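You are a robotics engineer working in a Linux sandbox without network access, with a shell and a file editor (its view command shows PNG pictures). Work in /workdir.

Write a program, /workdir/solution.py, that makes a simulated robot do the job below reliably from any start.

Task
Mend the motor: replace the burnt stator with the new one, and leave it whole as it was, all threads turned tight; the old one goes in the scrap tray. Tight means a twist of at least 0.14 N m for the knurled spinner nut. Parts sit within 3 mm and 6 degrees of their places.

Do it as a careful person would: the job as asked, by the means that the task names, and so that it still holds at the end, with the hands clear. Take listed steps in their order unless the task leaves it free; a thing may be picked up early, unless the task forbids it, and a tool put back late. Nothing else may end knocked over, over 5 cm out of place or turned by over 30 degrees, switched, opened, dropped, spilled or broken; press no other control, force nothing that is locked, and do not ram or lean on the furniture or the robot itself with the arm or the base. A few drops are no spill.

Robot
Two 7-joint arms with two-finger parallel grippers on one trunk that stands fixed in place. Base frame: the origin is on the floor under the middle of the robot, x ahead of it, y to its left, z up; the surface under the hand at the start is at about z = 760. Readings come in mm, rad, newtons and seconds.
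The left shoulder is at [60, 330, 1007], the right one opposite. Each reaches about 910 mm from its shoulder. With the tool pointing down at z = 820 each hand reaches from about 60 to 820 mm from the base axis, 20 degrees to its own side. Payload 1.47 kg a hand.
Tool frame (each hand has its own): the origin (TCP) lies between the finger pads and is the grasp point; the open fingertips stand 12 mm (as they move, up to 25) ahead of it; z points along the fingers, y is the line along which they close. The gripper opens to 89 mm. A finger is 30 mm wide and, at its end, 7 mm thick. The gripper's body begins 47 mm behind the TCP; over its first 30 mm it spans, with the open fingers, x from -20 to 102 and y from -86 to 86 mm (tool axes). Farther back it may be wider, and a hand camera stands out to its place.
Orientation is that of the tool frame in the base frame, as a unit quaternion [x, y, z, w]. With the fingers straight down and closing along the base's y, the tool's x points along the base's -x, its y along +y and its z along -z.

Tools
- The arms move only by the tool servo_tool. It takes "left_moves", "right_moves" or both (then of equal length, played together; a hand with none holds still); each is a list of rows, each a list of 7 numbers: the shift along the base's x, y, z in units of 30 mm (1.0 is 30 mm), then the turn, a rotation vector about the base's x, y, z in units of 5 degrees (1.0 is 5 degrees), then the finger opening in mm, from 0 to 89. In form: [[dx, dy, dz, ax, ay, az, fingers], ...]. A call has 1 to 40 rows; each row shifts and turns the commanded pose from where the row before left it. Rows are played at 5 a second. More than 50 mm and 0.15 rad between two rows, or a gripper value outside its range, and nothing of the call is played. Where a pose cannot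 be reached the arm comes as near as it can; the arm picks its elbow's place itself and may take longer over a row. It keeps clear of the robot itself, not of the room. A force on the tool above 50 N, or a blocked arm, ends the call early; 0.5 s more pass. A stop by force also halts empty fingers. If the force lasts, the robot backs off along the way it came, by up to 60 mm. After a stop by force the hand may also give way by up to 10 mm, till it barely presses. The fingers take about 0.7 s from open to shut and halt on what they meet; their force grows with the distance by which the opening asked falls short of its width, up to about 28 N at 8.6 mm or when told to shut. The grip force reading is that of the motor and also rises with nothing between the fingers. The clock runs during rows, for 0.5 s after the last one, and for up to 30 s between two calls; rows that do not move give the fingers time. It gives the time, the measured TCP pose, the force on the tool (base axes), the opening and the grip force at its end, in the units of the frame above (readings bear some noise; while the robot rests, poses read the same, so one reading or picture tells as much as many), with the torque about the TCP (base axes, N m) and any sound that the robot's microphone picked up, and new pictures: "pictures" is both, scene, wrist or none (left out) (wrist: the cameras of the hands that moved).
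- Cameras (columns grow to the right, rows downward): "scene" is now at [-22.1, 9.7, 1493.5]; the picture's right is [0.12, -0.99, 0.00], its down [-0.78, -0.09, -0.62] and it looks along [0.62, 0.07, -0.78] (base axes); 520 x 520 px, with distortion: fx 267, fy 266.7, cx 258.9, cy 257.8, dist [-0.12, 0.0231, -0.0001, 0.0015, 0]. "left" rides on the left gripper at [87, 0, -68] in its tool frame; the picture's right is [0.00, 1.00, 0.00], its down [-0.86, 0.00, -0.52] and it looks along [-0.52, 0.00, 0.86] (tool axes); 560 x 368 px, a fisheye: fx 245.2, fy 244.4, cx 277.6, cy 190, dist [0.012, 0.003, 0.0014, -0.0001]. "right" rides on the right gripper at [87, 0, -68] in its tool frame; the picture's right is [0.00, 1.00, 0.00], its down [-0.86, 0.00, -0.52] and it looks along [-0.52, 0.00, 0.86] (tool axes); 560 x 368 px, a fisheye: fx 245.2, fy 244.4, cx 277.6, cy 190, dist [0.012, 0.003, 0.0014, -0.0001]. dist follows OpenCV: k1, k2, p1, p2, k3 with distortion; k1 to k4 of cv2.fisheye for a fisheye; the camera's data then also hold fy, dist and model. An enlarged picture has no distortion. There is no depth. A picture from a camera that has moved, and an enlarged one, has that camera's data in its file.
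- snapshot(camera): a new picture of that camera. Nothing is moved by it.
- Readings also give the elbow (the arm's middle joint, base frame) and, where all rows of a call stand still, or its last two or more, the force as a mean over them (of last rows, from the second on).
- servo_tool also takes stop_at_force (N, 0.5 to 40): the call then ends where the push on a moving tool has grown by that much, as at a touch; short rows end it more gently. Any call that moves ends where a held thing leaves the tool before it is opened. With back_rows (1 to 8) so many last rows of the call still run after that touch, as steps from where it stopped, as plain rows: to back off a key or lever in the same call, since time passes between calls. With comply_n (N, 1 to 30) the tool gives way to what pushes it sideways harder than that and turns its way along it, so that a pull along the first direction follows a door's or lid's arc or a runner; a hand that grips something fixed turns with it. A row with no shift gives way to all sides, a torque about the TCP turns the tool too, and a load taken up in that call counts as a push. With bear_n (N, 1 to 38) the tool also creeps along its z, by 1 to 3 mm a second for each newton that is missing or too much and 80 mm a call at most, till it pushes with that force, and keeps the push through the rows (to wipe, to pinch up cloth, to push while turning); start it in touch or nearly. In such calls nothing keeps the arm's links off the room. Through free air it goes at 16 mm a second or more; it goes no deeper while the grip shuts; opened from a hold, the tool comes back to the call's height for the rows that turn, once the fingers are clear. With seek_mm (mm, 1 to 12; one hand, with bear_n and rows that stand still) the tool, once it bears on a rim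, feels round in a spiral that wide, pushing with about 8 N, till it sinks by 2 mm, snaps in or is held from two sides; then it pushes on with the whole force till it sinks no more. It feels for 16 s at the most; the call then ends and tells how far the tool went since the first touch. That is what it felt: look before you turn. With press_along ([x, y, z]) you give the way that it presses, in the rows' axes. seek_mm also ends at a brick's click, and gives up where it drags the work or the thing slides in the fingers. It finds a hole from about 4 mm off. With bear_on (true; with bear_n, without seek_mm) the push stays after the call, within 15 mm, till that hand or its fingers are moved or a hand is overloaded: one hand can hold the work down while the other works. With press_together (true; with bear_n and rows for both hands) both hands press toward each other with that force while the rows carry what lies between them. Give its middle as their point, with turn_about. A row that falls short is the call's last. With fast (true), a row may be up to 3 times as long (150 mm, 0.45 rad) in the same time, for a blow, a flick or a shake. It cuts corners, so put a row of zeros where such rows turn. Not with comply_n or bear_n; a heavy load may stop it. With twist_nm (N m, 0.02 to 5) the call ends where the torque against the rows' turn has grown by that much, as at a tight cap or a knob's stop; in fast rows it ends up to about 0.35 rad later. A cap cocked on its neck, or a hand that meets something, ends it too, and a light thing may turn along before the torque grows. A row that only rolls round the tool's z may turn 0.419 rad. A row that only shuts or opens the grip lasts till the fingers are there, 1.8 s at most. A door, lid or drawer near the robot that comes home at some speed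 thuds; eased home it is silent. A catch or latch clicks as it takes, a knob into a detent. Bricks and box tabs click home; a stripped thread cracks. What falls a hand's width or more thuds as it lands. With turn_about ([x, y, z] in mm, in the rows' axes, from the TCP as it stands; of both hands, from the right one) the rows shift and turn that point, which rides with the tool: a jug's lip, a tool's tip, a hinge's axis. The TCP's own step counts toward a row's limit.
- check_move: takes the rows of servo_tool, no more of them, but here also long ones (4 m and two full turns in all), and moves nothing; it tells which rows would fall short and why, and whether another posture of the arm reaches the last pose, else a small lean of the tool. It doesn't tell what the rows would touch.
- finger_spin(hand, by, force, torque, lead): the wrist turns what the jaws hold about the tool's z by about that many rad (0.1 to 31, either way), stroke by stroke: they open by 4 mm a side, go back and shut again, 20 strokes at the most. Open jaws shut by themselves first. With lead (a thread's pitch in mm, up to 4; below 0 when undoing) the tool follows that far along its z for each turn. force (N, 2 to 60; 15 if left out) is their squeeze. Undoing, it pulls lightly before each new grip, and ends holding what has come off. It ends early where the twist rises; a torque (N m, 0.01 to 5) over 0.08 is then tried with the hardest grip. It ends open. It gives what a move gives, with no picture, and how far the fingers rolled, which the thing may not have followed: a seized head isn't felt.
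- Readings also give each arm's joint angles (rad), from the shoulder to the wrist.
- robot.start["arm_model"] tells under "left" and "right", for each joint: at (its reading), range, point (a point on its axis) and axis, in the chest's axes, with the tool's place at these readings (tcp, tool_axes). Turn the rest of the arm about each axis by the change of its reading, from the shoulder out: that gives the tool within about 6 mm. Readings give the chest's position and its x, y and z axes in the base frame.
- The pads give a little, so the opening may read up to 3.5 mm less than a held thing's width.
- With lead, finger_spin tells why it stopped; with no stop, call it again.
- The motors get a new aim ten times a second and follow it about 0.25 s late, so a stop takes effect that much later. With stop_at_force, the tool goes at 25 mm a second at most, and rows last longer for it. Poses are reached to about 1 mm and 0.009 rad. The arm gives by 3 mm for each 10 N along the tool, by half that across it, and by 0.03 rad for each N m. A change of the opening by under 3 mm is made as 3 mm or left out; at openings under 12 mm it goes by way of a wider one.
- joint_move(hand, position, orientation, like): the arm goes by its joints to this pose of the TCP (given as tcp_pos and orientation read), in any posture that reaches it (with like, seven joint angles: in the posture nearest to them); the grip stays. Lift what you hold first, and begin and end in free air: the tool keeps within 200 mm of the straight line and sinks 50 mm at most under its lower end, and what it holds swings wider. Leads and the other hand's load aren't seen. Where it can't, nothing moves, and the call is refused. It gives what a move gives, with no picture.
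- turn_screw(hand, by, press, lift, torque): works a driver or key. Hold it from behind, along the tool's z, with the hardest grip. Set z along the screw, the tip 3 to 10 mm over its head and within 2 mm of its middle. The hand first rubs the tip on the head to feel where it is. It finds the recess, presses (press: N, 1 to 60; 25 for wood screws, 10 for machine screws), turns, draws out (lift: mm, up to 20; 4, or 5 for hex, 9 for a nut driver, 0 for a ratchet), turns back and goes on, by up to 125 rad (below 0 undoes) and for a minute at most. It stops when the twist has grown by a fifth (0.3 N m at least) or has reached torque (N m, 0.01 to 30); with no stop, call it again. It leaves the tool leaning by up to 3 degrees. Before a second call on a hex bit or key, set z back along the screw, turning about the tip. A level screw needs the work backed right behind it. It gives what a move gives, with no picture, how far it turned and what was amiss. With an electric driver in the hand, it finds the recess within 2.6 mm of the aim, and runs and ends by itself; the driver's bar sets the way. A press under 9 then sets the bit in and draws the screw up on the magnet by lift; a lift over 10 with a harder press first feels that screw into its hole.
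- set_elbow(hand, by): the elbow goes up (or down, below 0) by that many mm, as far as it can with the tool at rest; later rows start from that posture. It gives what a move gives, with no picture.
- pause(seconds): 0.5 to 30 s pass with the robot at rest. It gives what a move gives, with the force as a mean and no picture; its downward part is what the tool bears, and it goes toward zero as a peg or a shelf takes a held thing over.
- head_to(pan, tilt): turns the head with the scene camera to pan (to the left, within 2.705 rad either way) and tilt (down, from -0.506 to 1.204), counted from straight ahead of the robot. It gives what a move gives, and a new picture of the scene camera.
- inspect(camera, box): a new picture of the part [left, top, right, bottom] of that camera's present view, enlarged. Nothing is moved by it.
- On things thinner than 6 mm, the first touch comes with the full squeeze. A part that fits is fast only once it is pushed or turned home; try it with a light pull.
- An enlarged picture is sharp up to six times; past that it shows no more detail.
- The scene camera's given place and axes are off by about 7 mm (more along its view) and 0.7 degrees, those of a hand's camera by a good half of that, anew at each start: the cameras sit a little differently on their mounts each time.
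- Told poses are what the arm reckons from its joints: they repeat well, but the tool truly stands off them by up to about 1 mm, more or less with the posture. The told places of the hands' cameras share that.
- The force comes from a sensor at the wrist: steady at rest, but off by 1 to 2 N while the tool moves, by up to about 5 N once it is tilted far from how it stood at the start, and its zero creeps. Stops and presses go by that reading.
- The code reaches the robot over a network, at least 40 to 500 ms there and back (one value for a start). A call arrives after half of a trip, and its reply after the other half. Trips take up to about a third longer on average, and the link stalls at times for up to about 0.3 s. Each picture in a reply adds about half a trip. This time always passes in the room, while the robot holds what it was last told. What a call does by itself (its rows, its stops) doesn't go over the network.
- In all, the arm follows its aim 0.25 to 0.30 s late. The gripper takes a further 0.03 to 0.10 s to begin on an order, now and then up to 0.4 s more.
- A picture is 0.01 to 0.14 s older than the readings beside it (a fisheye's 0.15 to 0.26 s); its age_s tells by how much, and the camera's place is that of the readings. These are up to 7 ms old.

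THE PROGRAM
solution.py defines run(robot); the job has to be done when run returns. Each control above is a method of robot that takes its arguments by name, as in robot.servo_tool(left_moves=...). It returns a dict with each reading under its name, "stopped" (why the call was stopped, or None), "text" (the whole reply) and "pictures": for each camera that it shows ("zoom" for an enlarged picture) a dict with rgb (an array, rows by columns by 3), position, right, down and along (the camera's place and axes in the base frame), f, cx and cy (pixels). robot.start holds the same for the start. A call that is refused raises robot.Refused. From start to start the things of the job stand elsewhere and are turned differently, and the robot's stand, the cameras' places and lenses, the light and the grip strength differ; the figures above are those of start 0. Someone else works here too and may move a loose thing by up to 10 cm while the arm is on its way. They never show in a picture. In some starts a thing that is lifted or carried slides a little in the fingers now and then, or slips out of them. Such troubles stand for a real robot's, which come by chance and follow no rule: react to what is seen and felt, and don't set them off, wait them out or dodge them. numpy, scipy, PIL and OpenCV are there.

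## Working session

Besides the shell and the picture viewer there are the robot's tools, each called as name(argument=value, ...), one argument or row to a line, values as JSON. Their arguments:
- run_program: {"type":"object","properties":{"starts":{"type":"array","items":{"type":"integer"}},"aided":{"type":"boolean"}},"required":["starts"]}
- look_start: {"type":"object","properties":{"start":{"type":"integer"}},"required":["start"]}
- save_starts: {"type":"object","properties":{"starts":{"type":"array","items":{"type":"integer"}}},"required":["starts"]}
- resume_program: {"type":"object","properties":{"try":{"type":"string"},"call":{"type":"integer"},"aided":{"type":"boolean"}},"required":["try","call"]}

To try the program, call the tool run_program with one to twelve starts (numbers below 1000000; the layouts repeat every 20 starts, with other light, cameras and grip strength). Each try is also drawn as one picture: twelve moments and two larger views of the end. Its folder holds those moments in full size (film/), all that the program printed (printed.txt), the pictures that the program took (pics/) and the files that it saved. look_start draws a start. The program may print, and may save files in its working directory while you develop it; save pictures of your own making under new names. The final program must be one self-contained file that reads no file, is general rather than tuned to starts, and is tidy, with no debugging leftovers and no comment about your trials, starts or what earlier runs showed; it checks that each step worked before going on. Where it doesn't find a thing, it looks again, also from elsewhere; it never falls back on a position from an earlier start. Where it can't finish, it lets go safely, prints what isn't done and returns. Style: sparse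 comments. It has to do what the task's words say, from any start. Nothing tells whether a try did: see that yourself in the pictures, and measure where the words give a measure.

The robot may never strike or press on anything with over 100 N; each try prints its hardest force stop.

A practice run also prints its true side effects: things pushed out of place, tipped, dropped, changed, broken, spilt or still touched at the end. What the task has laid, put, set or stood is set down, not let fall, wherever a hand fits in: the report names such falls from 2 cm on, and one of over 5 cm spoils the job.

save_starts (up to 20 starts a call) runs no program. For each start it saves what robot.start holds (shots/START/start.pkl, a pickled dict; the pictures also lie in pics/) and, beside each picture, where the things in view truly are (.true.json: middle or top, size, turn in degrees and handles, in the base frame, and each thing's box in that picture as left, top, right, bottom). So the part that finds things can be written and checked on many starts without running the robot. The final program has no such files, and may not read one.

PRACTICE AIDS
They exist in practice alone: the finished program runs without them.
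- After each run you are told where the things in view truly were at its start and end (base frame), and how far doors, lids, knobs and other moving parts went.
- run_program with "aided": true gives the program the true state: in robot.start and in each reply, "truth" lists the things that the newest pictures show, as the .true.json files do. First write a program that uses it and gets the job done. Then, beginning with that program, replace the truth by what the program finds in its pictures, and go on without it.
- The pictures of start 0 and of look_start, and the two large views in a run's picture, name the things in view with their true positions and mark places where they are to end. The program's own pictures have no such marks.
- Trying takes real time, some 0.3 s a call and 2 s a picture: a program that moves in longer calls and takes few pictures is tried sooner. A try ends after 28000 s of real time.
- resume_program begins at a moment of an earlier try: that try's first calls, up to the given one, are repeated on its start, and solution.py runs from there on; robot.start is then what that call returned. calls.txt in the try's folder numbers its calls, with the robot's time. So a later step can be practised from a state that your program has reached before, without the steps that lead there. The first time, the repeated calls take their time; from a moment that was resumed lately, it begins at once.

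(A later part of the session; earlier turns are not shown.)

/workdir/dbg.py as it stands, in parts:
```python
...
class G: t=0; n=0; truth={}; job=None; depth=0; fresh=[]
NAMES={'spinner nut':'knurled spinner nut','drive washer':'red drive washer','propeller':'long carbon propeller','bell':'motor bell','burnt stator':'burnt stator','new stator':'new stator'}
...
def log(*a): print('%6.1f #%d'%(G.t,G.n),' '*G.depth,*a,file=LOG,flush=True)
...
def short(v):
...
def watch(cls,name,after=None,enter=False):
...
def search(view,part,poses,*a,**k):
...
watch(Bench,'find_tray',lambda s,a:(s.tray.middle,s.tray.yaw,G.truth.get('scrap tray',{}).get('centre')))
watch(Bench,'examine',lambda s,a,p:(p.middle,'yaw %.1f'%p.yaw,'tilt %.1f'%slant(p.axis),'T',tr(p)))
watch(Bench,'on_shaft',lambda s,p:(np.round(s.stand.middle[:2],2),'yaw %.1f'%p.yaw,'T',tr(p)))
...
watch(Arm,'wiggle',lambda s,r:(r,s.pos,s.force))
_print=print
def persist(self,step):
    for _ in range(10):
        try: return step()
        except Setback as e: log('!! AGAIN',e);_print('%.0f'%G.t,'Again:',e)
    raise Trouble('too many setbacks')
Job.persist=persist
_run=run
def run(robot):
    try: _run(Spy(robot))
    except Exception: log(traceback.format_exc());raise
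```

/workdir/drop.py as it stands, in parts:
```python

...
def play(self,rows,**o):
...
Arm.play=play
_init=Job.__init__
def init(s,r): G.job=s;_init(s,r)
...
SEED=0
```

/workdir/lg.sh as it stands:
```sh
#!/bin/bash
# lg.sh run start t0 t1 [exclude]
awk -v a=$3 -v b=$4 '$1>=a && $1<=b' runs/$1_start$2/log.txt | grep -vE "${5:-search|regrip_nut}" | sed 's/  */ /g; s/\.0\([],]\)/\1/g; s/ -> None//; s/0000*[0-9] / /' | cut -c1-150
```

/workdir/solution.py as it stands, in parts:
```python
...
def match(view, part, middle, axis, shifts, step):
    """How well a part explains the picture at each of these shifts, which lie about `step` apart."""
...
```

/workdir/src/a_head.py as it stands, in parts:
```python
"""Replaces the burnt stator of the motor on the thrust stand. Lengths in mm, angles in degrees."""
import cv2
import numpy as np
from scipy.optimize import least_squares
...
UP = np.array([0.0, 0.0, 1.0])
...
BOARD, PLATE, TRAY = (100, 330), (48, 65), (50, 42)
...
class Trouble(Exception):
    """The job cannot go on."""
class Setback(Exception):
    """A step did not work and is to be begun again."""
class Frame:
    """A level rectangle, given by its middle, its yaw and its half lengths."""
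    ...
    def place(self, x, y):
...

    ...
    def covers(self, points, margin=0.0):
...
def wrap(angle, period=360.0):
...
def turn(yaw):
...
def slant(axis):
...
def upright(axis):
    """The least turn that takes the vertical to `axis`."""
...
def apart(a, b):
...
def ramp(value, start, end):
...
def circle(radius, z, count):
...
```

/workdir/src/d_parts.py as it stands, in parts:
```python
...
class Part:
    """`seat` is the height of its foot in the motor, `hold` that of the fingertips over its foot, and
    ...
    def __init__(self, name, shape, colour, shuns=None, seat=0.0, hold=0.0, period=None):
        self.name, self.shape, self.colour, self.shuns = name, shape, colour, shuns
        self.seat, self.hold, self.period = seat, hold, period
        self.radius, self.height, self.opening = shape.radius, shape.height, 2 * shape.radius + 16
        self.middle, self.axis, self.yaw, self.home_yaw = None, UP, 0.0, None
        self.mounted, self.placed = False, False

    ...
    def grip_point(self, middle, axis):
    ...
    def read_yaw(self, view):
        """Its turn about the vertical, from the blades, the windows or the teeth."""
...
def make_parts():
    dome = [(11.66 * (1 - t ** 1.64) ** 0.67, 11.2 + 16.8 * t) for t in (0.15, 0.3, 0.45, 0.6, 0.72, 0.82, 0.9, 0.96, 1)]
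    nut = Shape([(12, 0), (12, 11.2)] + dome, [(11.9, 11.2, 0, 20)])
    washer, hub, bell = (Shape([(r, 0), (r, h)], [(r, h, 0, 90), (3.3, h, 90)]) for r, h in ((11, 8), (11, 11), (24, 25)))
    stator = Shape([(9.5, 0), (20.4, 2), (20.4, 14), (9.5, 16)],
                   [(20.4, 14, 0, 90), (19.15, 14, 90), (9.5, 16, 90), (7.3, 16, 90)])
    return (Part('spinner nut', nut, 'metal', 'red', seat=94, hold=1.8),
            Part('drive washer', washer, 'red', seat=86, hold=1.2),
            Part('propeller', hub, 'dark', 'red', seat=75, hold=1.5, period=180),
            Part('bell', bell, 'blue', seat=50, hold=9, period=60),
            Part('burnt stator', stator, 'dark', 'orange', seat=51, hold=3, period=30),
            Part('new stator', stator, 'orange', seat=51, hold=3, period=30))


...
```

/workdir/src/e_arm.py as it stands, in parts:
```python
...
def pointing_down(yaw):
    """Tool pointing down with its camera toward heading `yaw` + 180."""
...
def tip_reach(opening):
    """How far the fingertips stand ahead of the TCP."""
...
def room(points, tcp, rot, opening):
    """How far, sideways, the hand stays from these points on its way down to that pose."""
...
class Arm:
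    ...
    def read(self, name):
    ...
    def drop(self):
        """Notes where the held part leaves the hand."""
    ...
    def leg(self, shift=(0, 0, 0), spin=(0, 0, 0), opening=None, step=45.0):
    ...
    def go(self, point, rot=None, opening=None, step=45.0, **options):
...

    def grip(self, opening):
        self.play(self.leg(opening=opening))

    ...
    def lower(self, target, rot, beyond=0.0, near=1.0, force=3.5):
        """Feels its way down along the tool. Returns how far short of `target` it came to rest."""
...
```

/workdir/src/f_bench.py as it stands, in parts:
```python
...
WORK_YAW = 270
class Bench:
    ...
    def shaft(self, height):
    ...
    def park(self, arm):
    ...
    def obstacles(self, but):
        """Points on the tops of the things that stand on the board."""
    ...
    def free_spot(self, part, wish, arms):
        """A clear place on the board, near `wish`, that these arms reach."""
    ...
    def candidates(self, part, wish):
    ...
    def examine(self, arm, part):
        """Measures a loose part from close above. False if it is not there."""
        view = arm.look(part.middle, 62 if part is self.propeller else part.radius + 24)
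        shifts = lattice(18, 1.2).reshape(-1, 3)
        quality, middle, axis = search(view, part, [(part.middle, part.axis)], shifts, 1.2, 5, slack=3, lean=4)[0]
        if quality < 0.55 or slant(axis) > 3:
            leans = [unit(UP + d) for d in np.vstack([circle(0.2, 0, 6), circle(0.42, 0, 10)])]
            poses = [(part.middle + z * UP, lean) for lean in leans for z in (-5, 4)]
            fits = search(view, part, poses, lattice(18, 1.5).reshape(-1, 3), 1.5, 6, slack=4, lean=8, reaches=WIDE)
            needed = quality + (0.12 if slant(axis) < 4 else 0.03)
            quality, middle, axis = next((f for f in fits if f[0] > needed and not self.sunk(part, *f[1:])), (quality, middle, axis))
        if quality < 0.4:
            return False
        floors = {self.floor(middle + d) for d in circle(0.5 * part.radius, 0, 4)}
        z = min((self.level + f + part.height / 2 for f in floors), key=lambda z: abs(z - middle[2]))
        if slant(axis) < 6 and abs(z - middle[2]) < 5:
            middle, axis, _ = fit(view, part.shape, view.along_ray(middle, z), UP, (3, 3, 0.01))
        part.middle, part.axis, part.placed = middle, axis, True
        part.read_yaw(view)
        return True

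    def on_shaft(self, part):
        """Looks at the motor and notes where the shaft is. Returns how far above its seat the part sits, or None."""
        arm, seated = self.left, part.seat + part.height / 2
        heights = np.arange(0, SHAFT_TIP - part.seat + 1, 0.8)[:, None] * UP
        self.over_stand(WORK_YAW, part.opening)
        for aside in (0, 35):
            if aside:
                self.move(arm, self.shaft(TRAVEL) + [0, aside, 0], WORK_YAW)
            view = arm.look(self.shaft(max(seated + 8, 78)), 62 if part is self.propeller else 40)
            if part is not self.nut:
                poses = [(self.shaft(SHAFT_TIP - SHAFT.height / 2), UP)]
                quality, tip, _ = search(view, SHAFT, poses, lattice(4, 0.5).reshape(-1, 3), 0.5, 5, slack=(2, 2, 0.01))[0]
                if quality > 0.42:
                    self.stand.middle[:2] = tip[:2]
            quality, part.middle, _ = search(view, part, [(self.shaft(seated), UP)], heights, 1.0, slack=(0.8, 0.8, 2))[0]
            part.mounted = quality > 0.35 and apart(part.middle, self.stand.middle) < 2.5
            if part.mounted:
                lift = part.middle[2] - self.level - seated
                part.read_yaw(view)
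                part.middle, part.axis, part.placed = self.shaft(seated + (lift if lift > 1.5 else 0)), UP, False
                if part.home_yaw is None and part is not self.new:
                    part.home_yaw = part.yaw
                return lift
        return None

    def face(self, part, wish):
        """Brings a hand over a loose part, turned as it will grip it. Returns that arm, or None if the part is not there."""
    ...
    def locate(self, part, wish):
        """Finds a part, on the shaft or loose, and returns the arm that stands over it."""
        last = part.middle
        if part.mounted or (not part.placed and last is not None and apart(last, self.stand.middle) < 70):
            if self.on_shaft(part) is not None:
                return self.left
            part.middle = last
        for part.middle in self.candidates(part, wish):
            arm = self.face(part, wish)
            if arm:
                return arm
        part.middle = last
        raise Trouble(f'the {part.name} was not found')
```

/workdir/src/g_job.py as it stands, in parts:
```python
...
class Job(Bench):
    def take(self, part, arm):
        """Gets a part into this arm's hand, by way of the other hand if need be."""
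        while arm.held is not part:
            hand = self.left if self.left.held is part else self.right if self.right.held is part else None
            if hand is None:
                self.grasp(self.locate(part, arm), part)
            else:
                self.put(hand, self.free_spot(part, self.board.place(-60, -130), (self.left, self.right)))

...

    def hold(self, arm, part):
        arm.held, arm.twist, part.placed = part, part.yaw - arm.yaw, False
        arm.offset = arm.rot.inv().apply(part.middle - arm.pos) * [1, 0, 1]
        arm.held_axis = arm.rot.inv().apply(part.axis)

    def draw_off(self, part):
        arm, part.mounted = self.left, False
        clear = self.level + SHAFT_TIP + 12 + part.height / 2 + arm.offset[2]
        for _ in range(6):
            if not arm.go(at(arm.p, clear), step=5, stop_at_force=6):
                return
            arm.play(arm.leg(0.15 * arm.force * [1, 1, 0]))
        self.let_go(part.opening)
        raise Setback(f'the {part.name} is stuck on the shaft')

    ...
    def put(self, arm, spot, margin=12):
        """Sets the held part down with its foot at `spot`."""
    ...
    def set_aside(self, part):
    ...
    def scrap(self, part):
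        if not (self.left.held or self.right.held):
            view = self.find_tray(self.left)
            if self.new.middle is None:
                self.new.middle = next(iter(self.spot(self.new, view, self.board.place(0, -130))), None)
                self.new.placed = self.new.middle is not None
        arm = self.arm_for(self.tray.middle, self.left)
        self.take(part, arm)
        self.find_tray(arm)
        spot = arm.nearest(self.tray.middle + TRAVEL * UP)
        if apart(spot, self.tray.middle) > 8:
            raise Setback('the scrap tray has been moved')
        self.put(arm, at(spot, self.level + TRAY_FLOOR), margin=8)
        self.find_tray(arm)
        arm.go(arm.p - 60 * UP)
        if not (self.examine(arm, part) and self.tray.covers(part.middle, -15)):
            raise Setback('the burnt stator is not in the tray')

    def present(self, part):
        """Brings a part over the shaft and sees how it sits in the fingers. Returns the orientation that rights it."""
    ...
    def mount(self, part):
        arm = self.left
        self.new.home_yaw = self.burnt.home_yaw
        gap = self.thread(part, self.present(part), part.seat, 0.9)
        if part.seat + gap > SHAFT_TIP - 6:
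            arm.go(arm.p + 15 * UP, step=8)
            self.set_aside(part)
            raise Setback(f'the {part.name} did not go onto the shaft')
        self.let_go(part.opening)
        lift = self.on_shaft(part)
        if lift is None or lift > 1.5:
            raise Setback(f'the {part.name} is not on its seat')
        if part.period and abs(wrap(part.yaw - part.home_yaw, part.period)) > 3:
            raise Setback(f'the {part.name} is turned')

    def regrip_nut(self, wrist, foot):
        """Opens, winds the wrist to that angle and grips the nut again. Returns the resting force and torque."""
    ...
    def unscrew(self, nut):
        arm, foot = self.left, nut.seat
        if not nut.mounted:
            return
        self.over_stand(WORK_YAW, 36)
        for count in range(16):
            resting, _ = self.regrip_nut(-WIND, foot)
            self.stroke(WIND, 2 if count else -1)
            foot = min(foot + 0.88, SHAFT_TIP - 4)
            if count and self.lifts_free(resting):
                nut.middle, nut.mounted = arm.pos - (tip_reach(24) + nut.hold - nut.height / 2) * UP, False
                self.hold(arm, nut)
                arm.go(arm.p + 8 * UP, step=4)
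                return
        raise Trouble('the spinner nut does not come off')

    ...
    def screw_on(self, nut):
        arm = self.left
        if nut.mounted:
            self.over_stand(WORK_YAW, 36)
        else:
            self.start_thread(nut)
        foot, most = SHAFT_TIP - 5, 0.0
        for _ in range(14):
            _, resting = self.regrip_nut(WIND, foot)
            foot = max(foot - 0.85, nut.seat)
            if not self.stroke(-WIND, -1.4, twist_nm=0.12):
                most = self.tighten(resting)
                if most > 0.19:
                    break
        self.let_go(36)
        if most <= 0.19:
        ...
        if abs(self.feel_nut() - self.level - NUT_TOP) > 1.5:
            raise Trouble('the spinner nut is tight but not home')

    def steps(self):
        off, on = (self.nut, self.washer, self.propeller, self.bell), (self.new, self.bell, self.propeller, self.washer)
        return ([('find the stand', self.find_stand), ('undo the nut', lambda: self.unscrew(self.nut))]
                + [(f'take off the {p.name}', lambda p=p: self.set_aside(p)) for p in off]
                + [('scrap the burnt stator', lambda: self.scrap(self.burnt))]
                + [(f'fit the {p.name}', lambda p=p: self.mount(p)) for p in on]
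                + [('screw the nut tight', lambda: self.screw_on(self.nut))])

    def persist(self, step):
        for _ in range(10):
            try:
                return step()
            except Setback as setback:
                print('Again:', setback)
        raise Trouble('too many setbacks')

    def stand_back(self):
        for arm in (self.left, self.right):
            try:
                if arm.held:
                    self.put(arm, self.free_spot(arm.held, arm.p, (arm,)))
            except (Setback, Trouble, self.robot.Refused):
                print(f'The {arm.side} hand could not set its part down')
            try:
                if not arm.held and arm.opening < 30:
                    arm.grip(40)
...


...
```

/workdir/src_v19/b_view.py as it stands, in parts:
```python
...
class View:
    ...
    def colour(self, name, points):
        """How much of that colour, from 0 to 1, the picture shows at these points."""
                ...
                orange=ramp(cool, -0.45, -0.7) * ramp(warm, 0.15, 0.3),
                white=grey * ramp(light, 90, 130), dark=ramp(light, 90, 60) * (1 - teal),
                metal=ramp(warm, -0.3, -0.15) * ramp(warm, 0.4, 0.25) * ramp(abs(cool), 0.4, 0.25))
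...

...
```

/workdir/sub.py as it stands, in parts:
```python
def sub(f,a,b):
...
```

View /workdir/tmp/m.png

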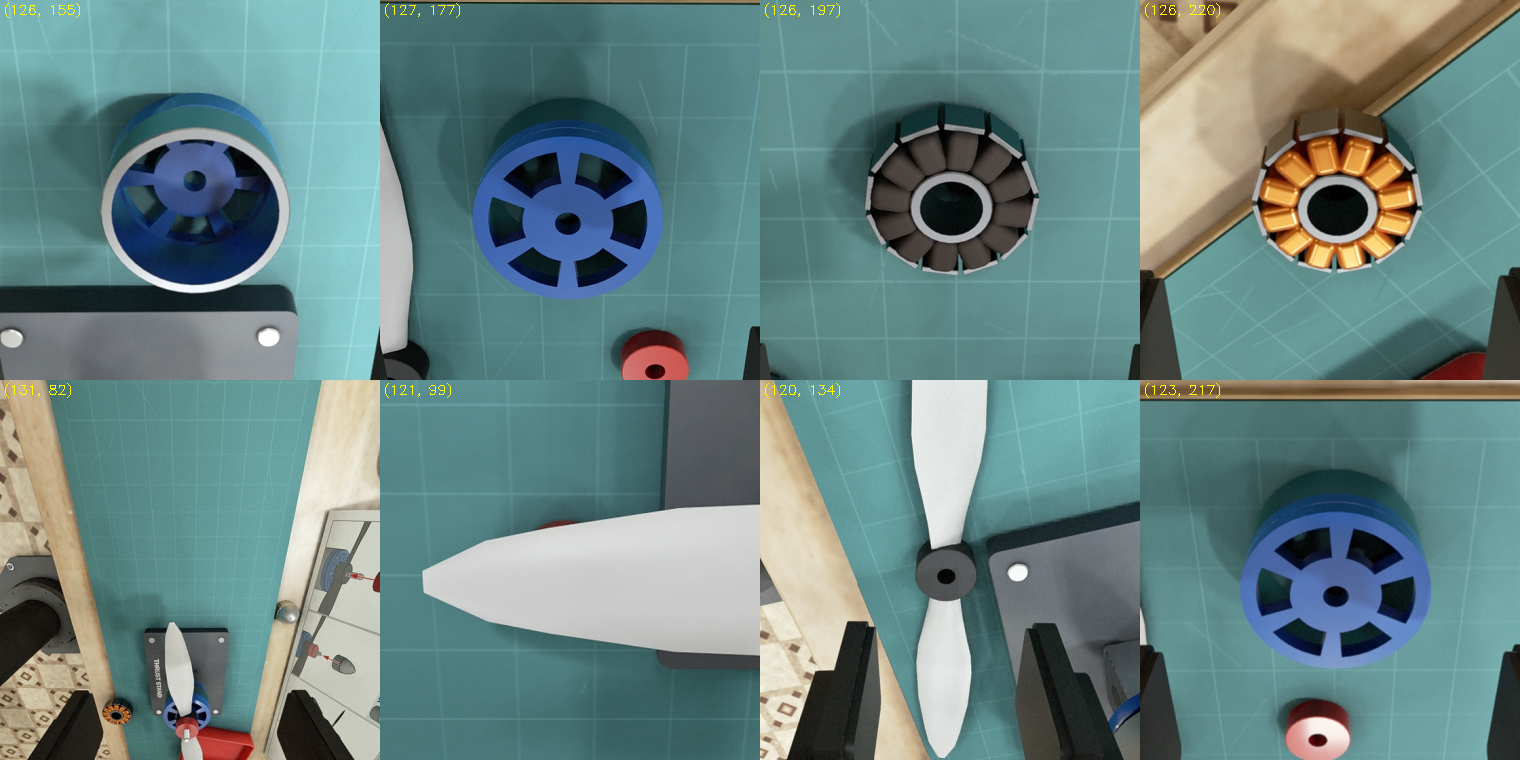

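```bash
cd /workdir && python - <<'EOF'
from sub import sub
# parts
sub('d_parts.py',"self.mounted, self.placed = False, False","self.mounted = self.placed = self.fitted = self.upturned = False")
sub('d_parts.py',"""Part('spinner nut', nut, 'metal', 'red', seat=94, hold=1.8)""","""Part('spinner nut', nut, 'metal', 'warm', seat=94, hold=1.8)""")
sub('b_view.py',"""                white=grey""","""                warm=ramp(warm, 0.35, 0.55),
                white=grey""")
# bench
sub('f_bench.py',"""        part.middle, part.axis, part.placed = middle, axis, True
        part.read_yaw(view)
        return True
""","""        part.middle, part.axis, part.placed = middle, axis, True
        part.read_yaw(view)
        if part is self.bell:
            rim = middle + upright(axis).apply(circle(22.8, part.height / 2, 36))
            part.upturned = view.colour('blue', rim).mean() < 0.3
        return True
""")
sub('f_bench.py','''        """Finds a part, on the shaft or loose, and returns the arm that stands over it."""''','''        """Finds a part, on the shaft or loose. Returns the arm that stands over it, or None if no hand gets there."""''')
sub('f_bench.py','''        for part.middle in self.candidates(part, wish):
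            arm = self.face(part, wish)
            if arm:
                return arm
        part.middle = last
        raise Trouble(f'the {part.name} was not found')
''','''        for part.middle in self.candidates(part, wish):
            if self.propeller.mounted and apart(self.propeller.top(), part.middle).min() < 42:
                part.placed = True
                return None
            arm = self.face(part, wish)
            if arm:
                return arm
        part.middle = last
        return None
''')
s=open('/workdir/src/g_job.py').read()
a=s.index('    def take(self');b=s.index('    def hold(self')
s=s[:a]+'''    scrapped, threaded = False, True

    def take(self, part, arm):
        """Gets a part into this arm's hand, right side up, by way of the other hand if need be."""
        for hand in (self.left, self.right):
            if hand.held not in (None, part):
                self.put(hand, self.free_spot(hand.held, hand.p, (hand,)))
        while arm.held is not part or part.upturned:
            hand = next((hand for hand in (self.left, self.right) if hand.held is part), None)
            if hand and part.upturned:
                self.turn_over(hand)
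            elif hand:
                self.put(hand, self.free_spot(part, self.board.place(-60, -130), (self.left, self.right)))
            elif hand := self.locate(part, arm):
                self.grasp(hand, part)
            elif self.propeller.mounted:
                self.uncover(part)
            else:
                raise Trouble(f'the {part.name} was not found')

    def uncover(self, part):
        for other in (self.washer, self.propeller, part):
            if other.mounted or other is part:
                self.set_aside(other)
        raise Setback(f'the propeller had to come off for the {part.name} to be picked up')

    def grasp(self, arm, part):
        rot = upright(part.axis) * pointing_down(WORK_YAW if part.mounted else arm.facing)
        tcp, others = part.grip_point(part.middle, part.axis), self.obstacles(part)
        if part is self.propeller and part.mounted:
            rot = pointing_down(WORK_YAW + wrap(part.yaw - WORK_YAW, 180))
        elif part is self.propeller and room(others, tcp, rot, part.opening) < 1:
            return self.make_room(arm, part, tcp, rot)
        elif not part.mounted:
            shifted = tcp + np.outer([0, -4, 4, -8, 8], rot.apply([1, 0, 0]))
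            tcp = max(shifted, key=lambda point: min(room(others, point, rot, part.opening), 1))
        above = tcp + part.axis * (part.height - part.hold + 12)
        if not arm.go(above, rot, step=5, stop_at_force=8) and arm.lower(tcp, rot, near=3) < 0.4 * part.height:
            arm.grip(0)
        if abs(arm.width - 2 * part.radius) > 2.5:
            arm.grip(part.opening)
            arm.go(above, rot, step=15)
            part.placed = False
            raise Setback(f'the {part.name} was missed')
        self.hold(arm, part)
        if part.mounted:
            self.draw_off(part)
        else:
            arm.go(arm.p + 20 * UP, step=10)

    def make_room(self, arm, part, tcp, rot):
        """Frees the sides of the propeller's hub: takes a loose part away, or draws the hub along by its top."""
        for other in self.parts:
            if other is not part and other.placed and room(other.top(), tcp, rot, part.opening) < 1:
                self.set_aside(other)
                raise Setback(f'the {other.name} was in the way')
        others, top = self.obstacles(part), part.middle + (part.height / 2 + tip_reach(0)) * UP
        shifts = np.outer(np.arange(-40, 41, 5), turn(part.yaw).apply([0, 1, 0]))
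        shift = max(shifts, key=lambda d: min(room(others, tcp + d, rot, part.opening), 8) - 0.02 * np.linalg.norm(d))
        rot = pointing_down(arm.facing)
        arm.go(top + 12 * UP, rot, 0, step=5, stop_at_force=8)
        if arm.lower(top, rot, beyond=4, near=3) < 4:
            arm.play(arm.leg(-2 * UP) + arm.leg(shift, step=4))
        arm.go(arm.p + 35 * UP, step=12)
        part.middle = part.middle + shift / 2
        raise Setback('there was no room beside the propeller')

    def turn_over(self, giver):
        """Passes the held part to the other hand, which meets it head on and so gets it the other way up."""
        part, taker = giver.held, self.right if giver is self.left else self.left
        self.park(taker)
        middle, across = np.array([420.0, 0.0, self.level + 270]), np.array([0.0, giver.sign, 0.0])
        rots = [Rot.from_euler('x', -90 * hand.sign, degrees=True) * pointing_down(yaw)
                for hand, yaw in ((giver, 90 * giver.sign), (taker, 0))]
        tcp = part.grip_point(middle, -across)
        giver.reach(middle - rots[0].apply(giver.offset), rots[0])
        taker.reach(tcp - 60 * across, rots[1])
        taker.grip(part.opening)
        if taker.lower(tcp, rots[1], near=3) < 6:
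            taker.grip(0)
        if abs(taker.width - 2 * part.radius) < 2.5:
            giver.drop()
            part.middle, part.axis, part.upturned = middle, -across, False
            self.hold(taker, part)
        free, side = (giver, across) if taker.held else (taker, -across)
        free.grip(part.opening)
        free.go(free.p + 70 * side, step=15)
        for hand in (free, taker if taker.held else giver):
            hand.reach(np.array([380.0, 260.0 * hand.sign, middle[2]]), pointing_down(270 if hand is self.left else 90))
        self.park(free)
        if giver.held:
            raise Setback(f'the {part.name} could not be passed on')

'''+s[b:]
a=s.index('    def steps(self');b=s.index('    def stand_back')
s=s[:a]+'''    def steps(self):
        """What is still to be done, in its order, as (name, method, arguments)."""
        steps = [] if self.board else [('find the stand', self.find_stand)]
        if not self.scrapped:
            steps += [('undo the spinner nut', self.unscrew, self.nut)] * self.threaded
            steps += [(f'take off the {part.name}', self.set_aside, part) for part in self.parts[:4] if not part.placed]
            steps += [('scrap the burnt stator', self.scrap, self.burnt)]
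        stack = self.new, self.bell, self.propeller, self.washer
        steps += [(f'fit the {part.name}', self.mount, part) for part in stack if not part.fitted]
        return steps + [('screw the spinner nut tight', self.screw_on, self.nut)] * (not self.nut.fitted)

    def work(self):
        setbacks = Counter()
        while steps := self.steps():
            name, method, *arguments = steps[0]
            try:
                method(*arguments)
            except Setback as setback:
                print('Again:', setback)
                setbacks[name] += 1
                if setbacks[name] == 10:
                    raise Trouble('too many setbacks')

'''+s[b:]
a=s.index('def run(robot)')
s=s[:a]+'''def run(robot):
    job = Job(robot)
    try:
        job.work()
        print('The motor is mended')
    except (Trouble, robot.Refused) as trouble:
        print(f'Stopped: {trouble}. Not done: {", ".join(step[0] for step in job.steps())}')
    job.stand_back()
'''
open('/workdir/src/g_job.py','w').write(s)
sub('a_head.py','import cv2\n','from collections import Counter\n\nimport cv2\n')
sub('g_job.py','''        arm, part.mounted = self.left, False
''','''        arm, part.mounted, part.fitted = self.left, False, False
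''')
sub('g_job.py','''            raise Setback('the burnt stator is not in the tray')
''','''            raise Setback('the burnt stator is not in the tray')
        self.scrapped = True
''')
sub('g_job.py','''            raise Setback(f'the {part.name} is turned')
''','''            raise Setback(f'the {part.name} is turned')
        part.fitted = True
''')
sub('g_job.py','''        if not nut.mounted:
            return
        self.over_stand''','''        self.over_stand''')
sub('g_job.py','''                self.hold(arm, nut)
                arm.go''','''                self.hold(arm, nut)
                self.threaded = False
                arm.go''')
sub('g_job.py','''            raise Trouble('the spinner nut is tight but not home')
''','''            raise Trouble('the spinner nut is tight but not home')
        nut.fitted = True
''')
sub('e_arm.py','''    def grip(self, opening):''','''    def reach(self, point, rot):
        """To a pose in free air, in whatever posture suits it."""
        self.now = self.robot.joint_move(hand=self.side, position=point.tolist(), orientation=rot.as_quat().tolist())
        self.p, self.R = self.pos, self.rot
        self.go(point, rot)

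    def grip(self, opening):''')
s=open('/workdir/dbg.py').read()
a=s.index('_print=print');b=s.index('_run=run')
s=s[:a]+'''_print=print
def print(*a,**k):
    if k: return _print(*a,**k)
    log('!!',*a);_print('%.0f'%G.t,*a)
_init=Job.__init__
def init(s,r): G.job=s;_init(s,r)
Job.__init__=init
for n in ('turn_over','make_room','uncover'): watch(Job,n,enter=True)
watch(Arm,'reach',lambda s,*a:(s.pos,np.degrees(s.read('joint angles')),s.read('elbow')))
'''+s[b:]
s=s.replace("'tilt %.1f'%slant(p.axis),'T'","'tilt %.1f'%slant(p.axis),'UPTURNED'*int(p.upturned),'T'")
open('/workdir/dbg.py','w').write(s)
s=open('/workdir/drop.py').read()
a=s.index('_init=Job');b=s.index('SEED=0')
open('/workdir/drop.py','w').write(s[:a]+s[b:])
EOF
cat > mkresume.py <<'EOF'
# mkresume.py run start call lostpart  -> solution.py that rebuilds the job state from that run's log
import sys,re,glob,numpy as np
run,s,call,lost=sys.argv[1],sys.argv[2],int(sys.argv[3]),sys.argv[4]
extra=sys.argv[5] if len(sys.argv)>5 else ''
st=dict(M={},home={},tray=None,put={})
for l in open(f'runs/{run}_start{s}/log.txt'):
    m=re.match(r' *[\d.]+ #(\d+)',l)
    if not m or int(m[1])>call: continue
    if m:=re.search(r'adjust ([LR]) -> True .*?\] \[(.*?)\] \[(.*?)\] \[(.*?)\] (\S+)',l):
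        st['M'][m[1]]=list(map(float,np.r_[np.array(m[2].split(),float),np.radians(np.array(m[3].split(),float)/10)]));st['c']=list(map(float,m[4].split()));st['yaw']=float(m[5])
    if (m:=re.search(r'feel_nut -> ([\d.]+)',l)) and 'level' not in st: st['level']=float(m[1])-122
    if m:=re.search(r'on_shaft (\w+) -> -?\d\S* \[(.*?)\] yaw (\S+)',l): st['home'].setdefault(m[1],float(m[3]))
    if m:=re.search(r'find_tray \w -> _ \[(.*?)\] (\d+)',l): st['tray']=(list(map(float,m[1].split())),float(m[2]))
code=''.join(open(f).read() for f in sorted(glob.glob('src/*.py')))+open('dbg.py').read()+f'''
ST={st!r};LOST={lost!r}
_Job=Job
def Job(r):
    r.start=dict(r.start);r.start['pictures']={{s:r.snapshot(camera=s)['pictures'][s] for s in('left','right')}}
    T={{}}
    for c in ('left','right','scene'): r.snapshot(camera=c);T.update(G.truth)
    j=_Job(r);j.level=ST['level'];j.stand=Frame([*ST['c'],j.level],ST['yaw'],PLATE);j.board=Frame(j.stand.middle,ST['yaw'],BOARD);j.threaded=False
    for k,a in (('L',j.left),('R',j.right)):
        if k in ST['M']: a.mount=np.array(ST['M'][k]);a.calibrated=True
    if ST['tray']: j.tray=Frame(*ST['tray'],TRAY)
    for p in j.parts:
        t=T.get(NAMES[p.name]);p.home_yaw=ST['home'].get(short(p))
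        c=np.array(t['centre']) if t else j.shaft(p.seat+p.height/2) if p is j.burnt else None
        if c is None: log('unseen',p.name);continue
        p.middle=c;p.yaw=t['yaw'] if t else 0;p.mounted=bool(apart(c,j.stand.middle)<3);p.placed=not p.mounted and short(p)!=LOST
        if p is j.new and not j.tray: p.middle=None;p.placed=False
    j.scrapped=bool(j.tray and j.tray.covers(j.burnt.middle))
    for p in j.parts: p.fitted=p.mounted and j.scrapped
    {extra}
    return j
'''
open('solution.py','w').write(code)
EOF
python mkresume.py 021 126 149 bell "j.steps=lambda: [] if j.bell.placed else [('x',j.set_aside,j.bell)]"; grep -E "^(148|149|150) " runs/021_start126/calls.txt | cut -c1-100
```

```text
148 236.5 s snapshot
149 237.5 s servo_tool
150 238.4 s servo_tool
```

resume_program(
  try="021_start126",
  call=149,
  aided=true,
)

```text
start 126: the program ran to its end; ended at 327 s after 48 calls; force stops 0; side effects: none; picture: runs/022_start126/film.png
truly, at the start (base frame, mm): new stator middle [414.0, -163.0, 777.0], turned -88.0 degrees; motor bell middle [507.0, 46.0, 831.0], turned -90.0 degrees; long carbon propeller middle [507.0, 46.0, 849.0], turned -90.0 degrees; knurled spinner nut middle [507.0, 46.0, 877.0], turned -90.0 degrees; burnt stator middle [507.0, 46.0, 828.0], turned -90.0 degrees; scrap tray top [527.0, -216.0, 773.0], turned -90.0 degrees; thrust stand middle [507.0, 46.0, 821.0], turned -90.0 degrees; teal kit board middle [507.0, 46.0, 764.0], turned -90.0 degrees; scrap tray middle [527.0, -216.0, 781.0], turned -90.0 degrees; lid middle [684.0, -205.0, 866.0], turned -90.0 degrees
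truly, at the end (base frame, mm): new stator middle [414.0, -163.0, 777.0], turned -88.0 degrees; motor bell middle [515.0, 331.0, 781.0], turned -27.0 degrees; long carbon propeller middle [446.0, 254.0, 774.0], turned -89.0 degrees; red drive washer middle [511.0, 262.0, 773.0], turned -95.0 degrees; knurled spinner nut middle [509.0, 216.0, 783.0], turned -58.0 degrees; burnt stator middle [507.0, 46.0, 828.0], turned -90.0 degrees; scrap tray top [527.0, -216.0, 773.0], turned -90.0 degrees; memory card middle [411.0, 504.0, 765.0], turned -3.0 degrees; memory card middle [438.0, 504.0, 765.0], turned 0.0 degrees; memory card middle [465.0, 504.0, 765.0], turned 3.0 degrees; usb stick middle [532.0, 504.0, 768.0], turned 6.0 degrees; parts tray middle [532.0, 577.0, 777.0], turned 0.0 degrees; scrap tray middle [527.0, -216.0, 781.0], turned -90.0 degrees
truly, parts that move: yaw stick turns from 0 (shut) to 25 (open) degrees: -0 at the start, -0 to -0 on the way, -0 at the end; rear left drone arm turns from 0 (shut) to 52 (open) degrees: 52 at the start, 52 to 52 on the way, 52 at the end; dotted left-hand rear propeller turns from 0 (shut) to 360 (open) degrees: -0 at the start, -0 to -0 on the way, -0 at the end; throttle stick turns from 0 (shut) to 25 (open) degrees: -0 at the start, -0 to -0 on the way, -0 at the end; remote's PHOTO button slides from 0 (shut) to 2 (open) mm: -0 at the start, -0 to -0 on the way, -0 at the end; remote's COMPASS button slides from 0 (shut) to 2 (open) mm: -0 at the start, -0 to -0 on the way, -0 at the end; remote's LEVEL button slides from 0 (shut) to 2 (open) mm: -0 at the start, -0 to -0 on the way, -0 at the end; remote's MOTORS button slides from 0 (shut) to 2 (open) mm: -0 at the start, -0 to -0 on the way, -0 at the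 end
324 The motor is mended
```

```bash
cd /workdir && ./lg.sh 022 126 0 999 'search|regrip|screws|see_stand'; sed 's/  */ /g' runs/022_start126/cl.txt | cut -c1-100 | sed -n 8,36p
```

```text
 0.0 #5 > set_aside bell
 243.0 #9 spot bell -> ([523. 149.7 781.7],[524.4 142.8 781.5],[502.9 18.6 794.7]) T ([523, 150, 781], 117, 180)
 246.3 #12 examine L bell -> True [523.1 149.8 782. ] yaw -9.5 tilt 0.0 UPTURNED T ([523, 150, 781], 117, 180)
 252.2 #14 lower -> 0.05 [522.7 149.3 801.4] [0.6 0.1 0.1]
 254.9 #16 grasp L bell w 48.0 yaw -90 off [ 0.5 0. 19.5]
 254.9 #16 > turn_over L
 261.0 #18 reach [ 419.9 19.7 1039.3] [ 108.3 -77.3 -79.6 148.2 37.4 13.8 -112.6] [ 198. 583. 1079.8]
 267.5 #20 reach [ 420.7 -78.5 1040. ] [ 21.4 -5.3 -20.2 143.7 89.8 87.8 131.1] [ 87. -339. 1303.]
 272.1 #22 lower -> 0.02 [ 420.6 -19.4 1039.9] [ 0.3 -0.2 -0.2]
 282.0 #27 reach [ 380. 259.9 1039.6] [-39.4 -40.2 38. 131.2 23.6 83.4 78.5] [ -41. 205. 1257.8]
 286.2 #29 reach [ 380.3 -260. 1039.3] [-33.3 -37.7 34.2 131.7 20.2 81.4 81.6] [ -44.8 -226. 1266. ]
 287.9 #30 > put R [447.4 -84.5 769.5]
 295.5 #32 lower -> -1.58 [447. -84.5 800.2] [ 0.3 -0.4 0.7]
 306.6 #38 examine L bell -> True [446.3 -83.2 782. ] yaw -26.3 tilt 0.0 T ([447, -84, 781], -27, 0)
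 311.3 #40 lower -> 0.35 [445.5 -83.1 801.7] [ 0.7 -0.1 0. ]
 314.1 #42 grasp L bell w 48.0 yaw -90 off [-0.1 0. 19.9]
 314.1 #42 > put L [515.9 330.7 769.5]
 322.3 #45 lower -> 0.40 [515.3 331.3 802.3] [ 0. -0.1 0.5]
 324.0 #46 !! The motor is mended
253.8 #15 l servo 1 [522.4 149.3 801.5] F [0.5 0.1 0.4] M [-0.03, 0.07, 0.0] w 48.0 j7 104 el 248 
254.9 #16 l servo 2 [523.2 149.6 821. ] F [ 0.4 0.3 -0.8] M [-0.06, 0.05, 0.0] w 48.0 j7 105 el 254 
260.1 #17 l joint 0 [ 420.1 19.6 1039.4] F [ 0.8 0.4 -1.2] M [-0.11, 0.0, -0.19] w 48.0 j7 -112 el 5
261.0 #18 l servo 1 [ 419.9 19.7 1039.3] F [ 0.3 0.3 -1.5] M [-0.14, -0.01, -0.14] w 48.0 j7 -113 el
266.6 #19 r joint 0 [ 419.6 -79.6 1039.1] F [ 0.1 -0.3 0. ] M [-0.02, 0.02, 0.02] w 88.8 j7 131 el -
267.5 #20 r servo 1 [ 420.7 -78.5 1040. ] F [ 0.3 -0.3 -0.1] M [0.01, 0.01, 0.04] w 88.8 j7 131 el -
268.6 #21 r servo 1 [ 420.7 -78.6 1039.9] F [ 0.2 -0.4 -0.2] M [0.01, 0.01, 0.03] w 64.1 j7 131 el -
272.1 #22 r servo 14 [ 420.6 -19.4 1039.9] F [ 0.3 -0.2 -0.2] M [0.03, 0.01, 0.03] w 64.1 j7 131 el 
273.7 #23 r servo 1 [ 420.5 -19.8 1039.7] F [ 0.2 -0.3 -0.1] M [-0.09, 0.0, -0.05] w 48.0 j7 131 el 
274.8 #24 l servo 1 [ 419.7 19.8 1038.8] F [ 0.6 0.2 -1.1] M [-0.18, -0.01, -0.17] w 64.1 j7 -113 el
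276.5 #25 l servo 5 [ 420.3 89.7 1039.1] F [ 0.6 0.3 -1. ] M [-0.18, 0.0, -0.16] w 64.1 j7 -109 el 6
281.1 #26 l joint 0 [ 380.4 259.8 1039.5] F [0.3 0.2 0.1] M [-0.04, 0.05, -0.01] w 64.1 j7 78 el 204
282.0 #27 l servo 1 [ 380. 259.9 1039.6] F [0.6 0. 0.2] M [-0.01, 0.09, 0.0] w 64.1 j7 78 el 205 
285.3 #28 r joint 0 [ 379.9 -260.3 1039.4] F [ 0. -0.1 -0.6] M [0.01, 0.02, 0.0] w 48.0 j7 82 el -22
286.2 #29 r servo 1 [ 380.3 -260. 1039.3] F [ 0.1 -0.1 -0.7] M [0.0, 0.02, 0.0] w 48.0 j7 82 el -226
287.9 #30 l servo 5 [ 329.3 450.3 1079.9] F [ 0.2 -0.2 0. ] M [0.0, 0.04, 0.0] w 64.1 j7 86 el 196 
292.4 #31 r servo 18 [447.3 -84.5 836. ] F [ 0.2 -0.3 -0.2] M [0.03, 0.02, 0.0] w 48.0 j7 -54 el -29
295.5 #32 r servo 15 [447. -84.5 800.2] F [ 0.3 -0.4 0.7] M [0.03, 0.06, 0.0] w 48.0 j7 -52 el -284 
297.2 #33 r servo 4 [446.7 -85.2 835.9] F [ 0. -0.4 0. ] M [0.05, 0.0, 0.0] w 60.0 j7 -54 el -291 
298.5 #34 r servo 3 [446.6 -85.1 926.7] F [ 0.2 -0.2 -0.4] M [0.03, 0.03, 0.0] w 60.0 j7 -57 el -301
301.6 #35 r servo 11 [ 329.4 -450. 1079.2] F [-0.2 -0.1 0.1] M [0.01, -0.01, 0.0] w 60.0 j7 -52 el -
305.4 #36 l servo 16 [446.7 -84.3 850.6] F [0.7 0.1 0.3] M [-0.01, 0.1, -0.01] w 64.1 j7 107 el 95 
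306.6 #37 l pause 0 [446.3 -83.9 850.2] F [ 0.6 -0.1 -0.2] M [0.0, 0.08, -0.02] w 64.1 j7 107 el 96 
309.0 #39 l servo 5 [445.9 -82.8 829.4] F [ 0.4 -0.3 -0.2] M [0.05, 0.06, -0.01] w 64.1 j7 106 el 90
311.3 #40 l servo 8 [445.5 -83.1 801.7] F [ 0.7 -0.1 0. ] M [0.0, 0.1, 0.0] w 64.1 j7 105 el 84 
313.0 #41 l servo 1 [445.7 -83. 801.9] F [-0.2 0.2 2.7] M [0.01, 0.01, 0.0] w 48.0 j7 105 el 84 
314.1 #42 l servo 2 [445.7 -83.2 821.7] F [ 0.6 0. -0.8] M [0.0, 0.09, -0.01] w 48.0 j7 106 el 89 
315.5 #43 l servo 3 [445.2 -82.8 928. ] F [ 0.6 -0.1 -1.3] M [0.01, 0.1, -0.01] w 48.0 j7 111 el 117
319.3 #44 l servo 16 [515.9 331.9 836.2] F [ 0.6 0.2 -0.4] M [-0.02, 0.09, -0.01] w 48.0 j7 66 el 21
```

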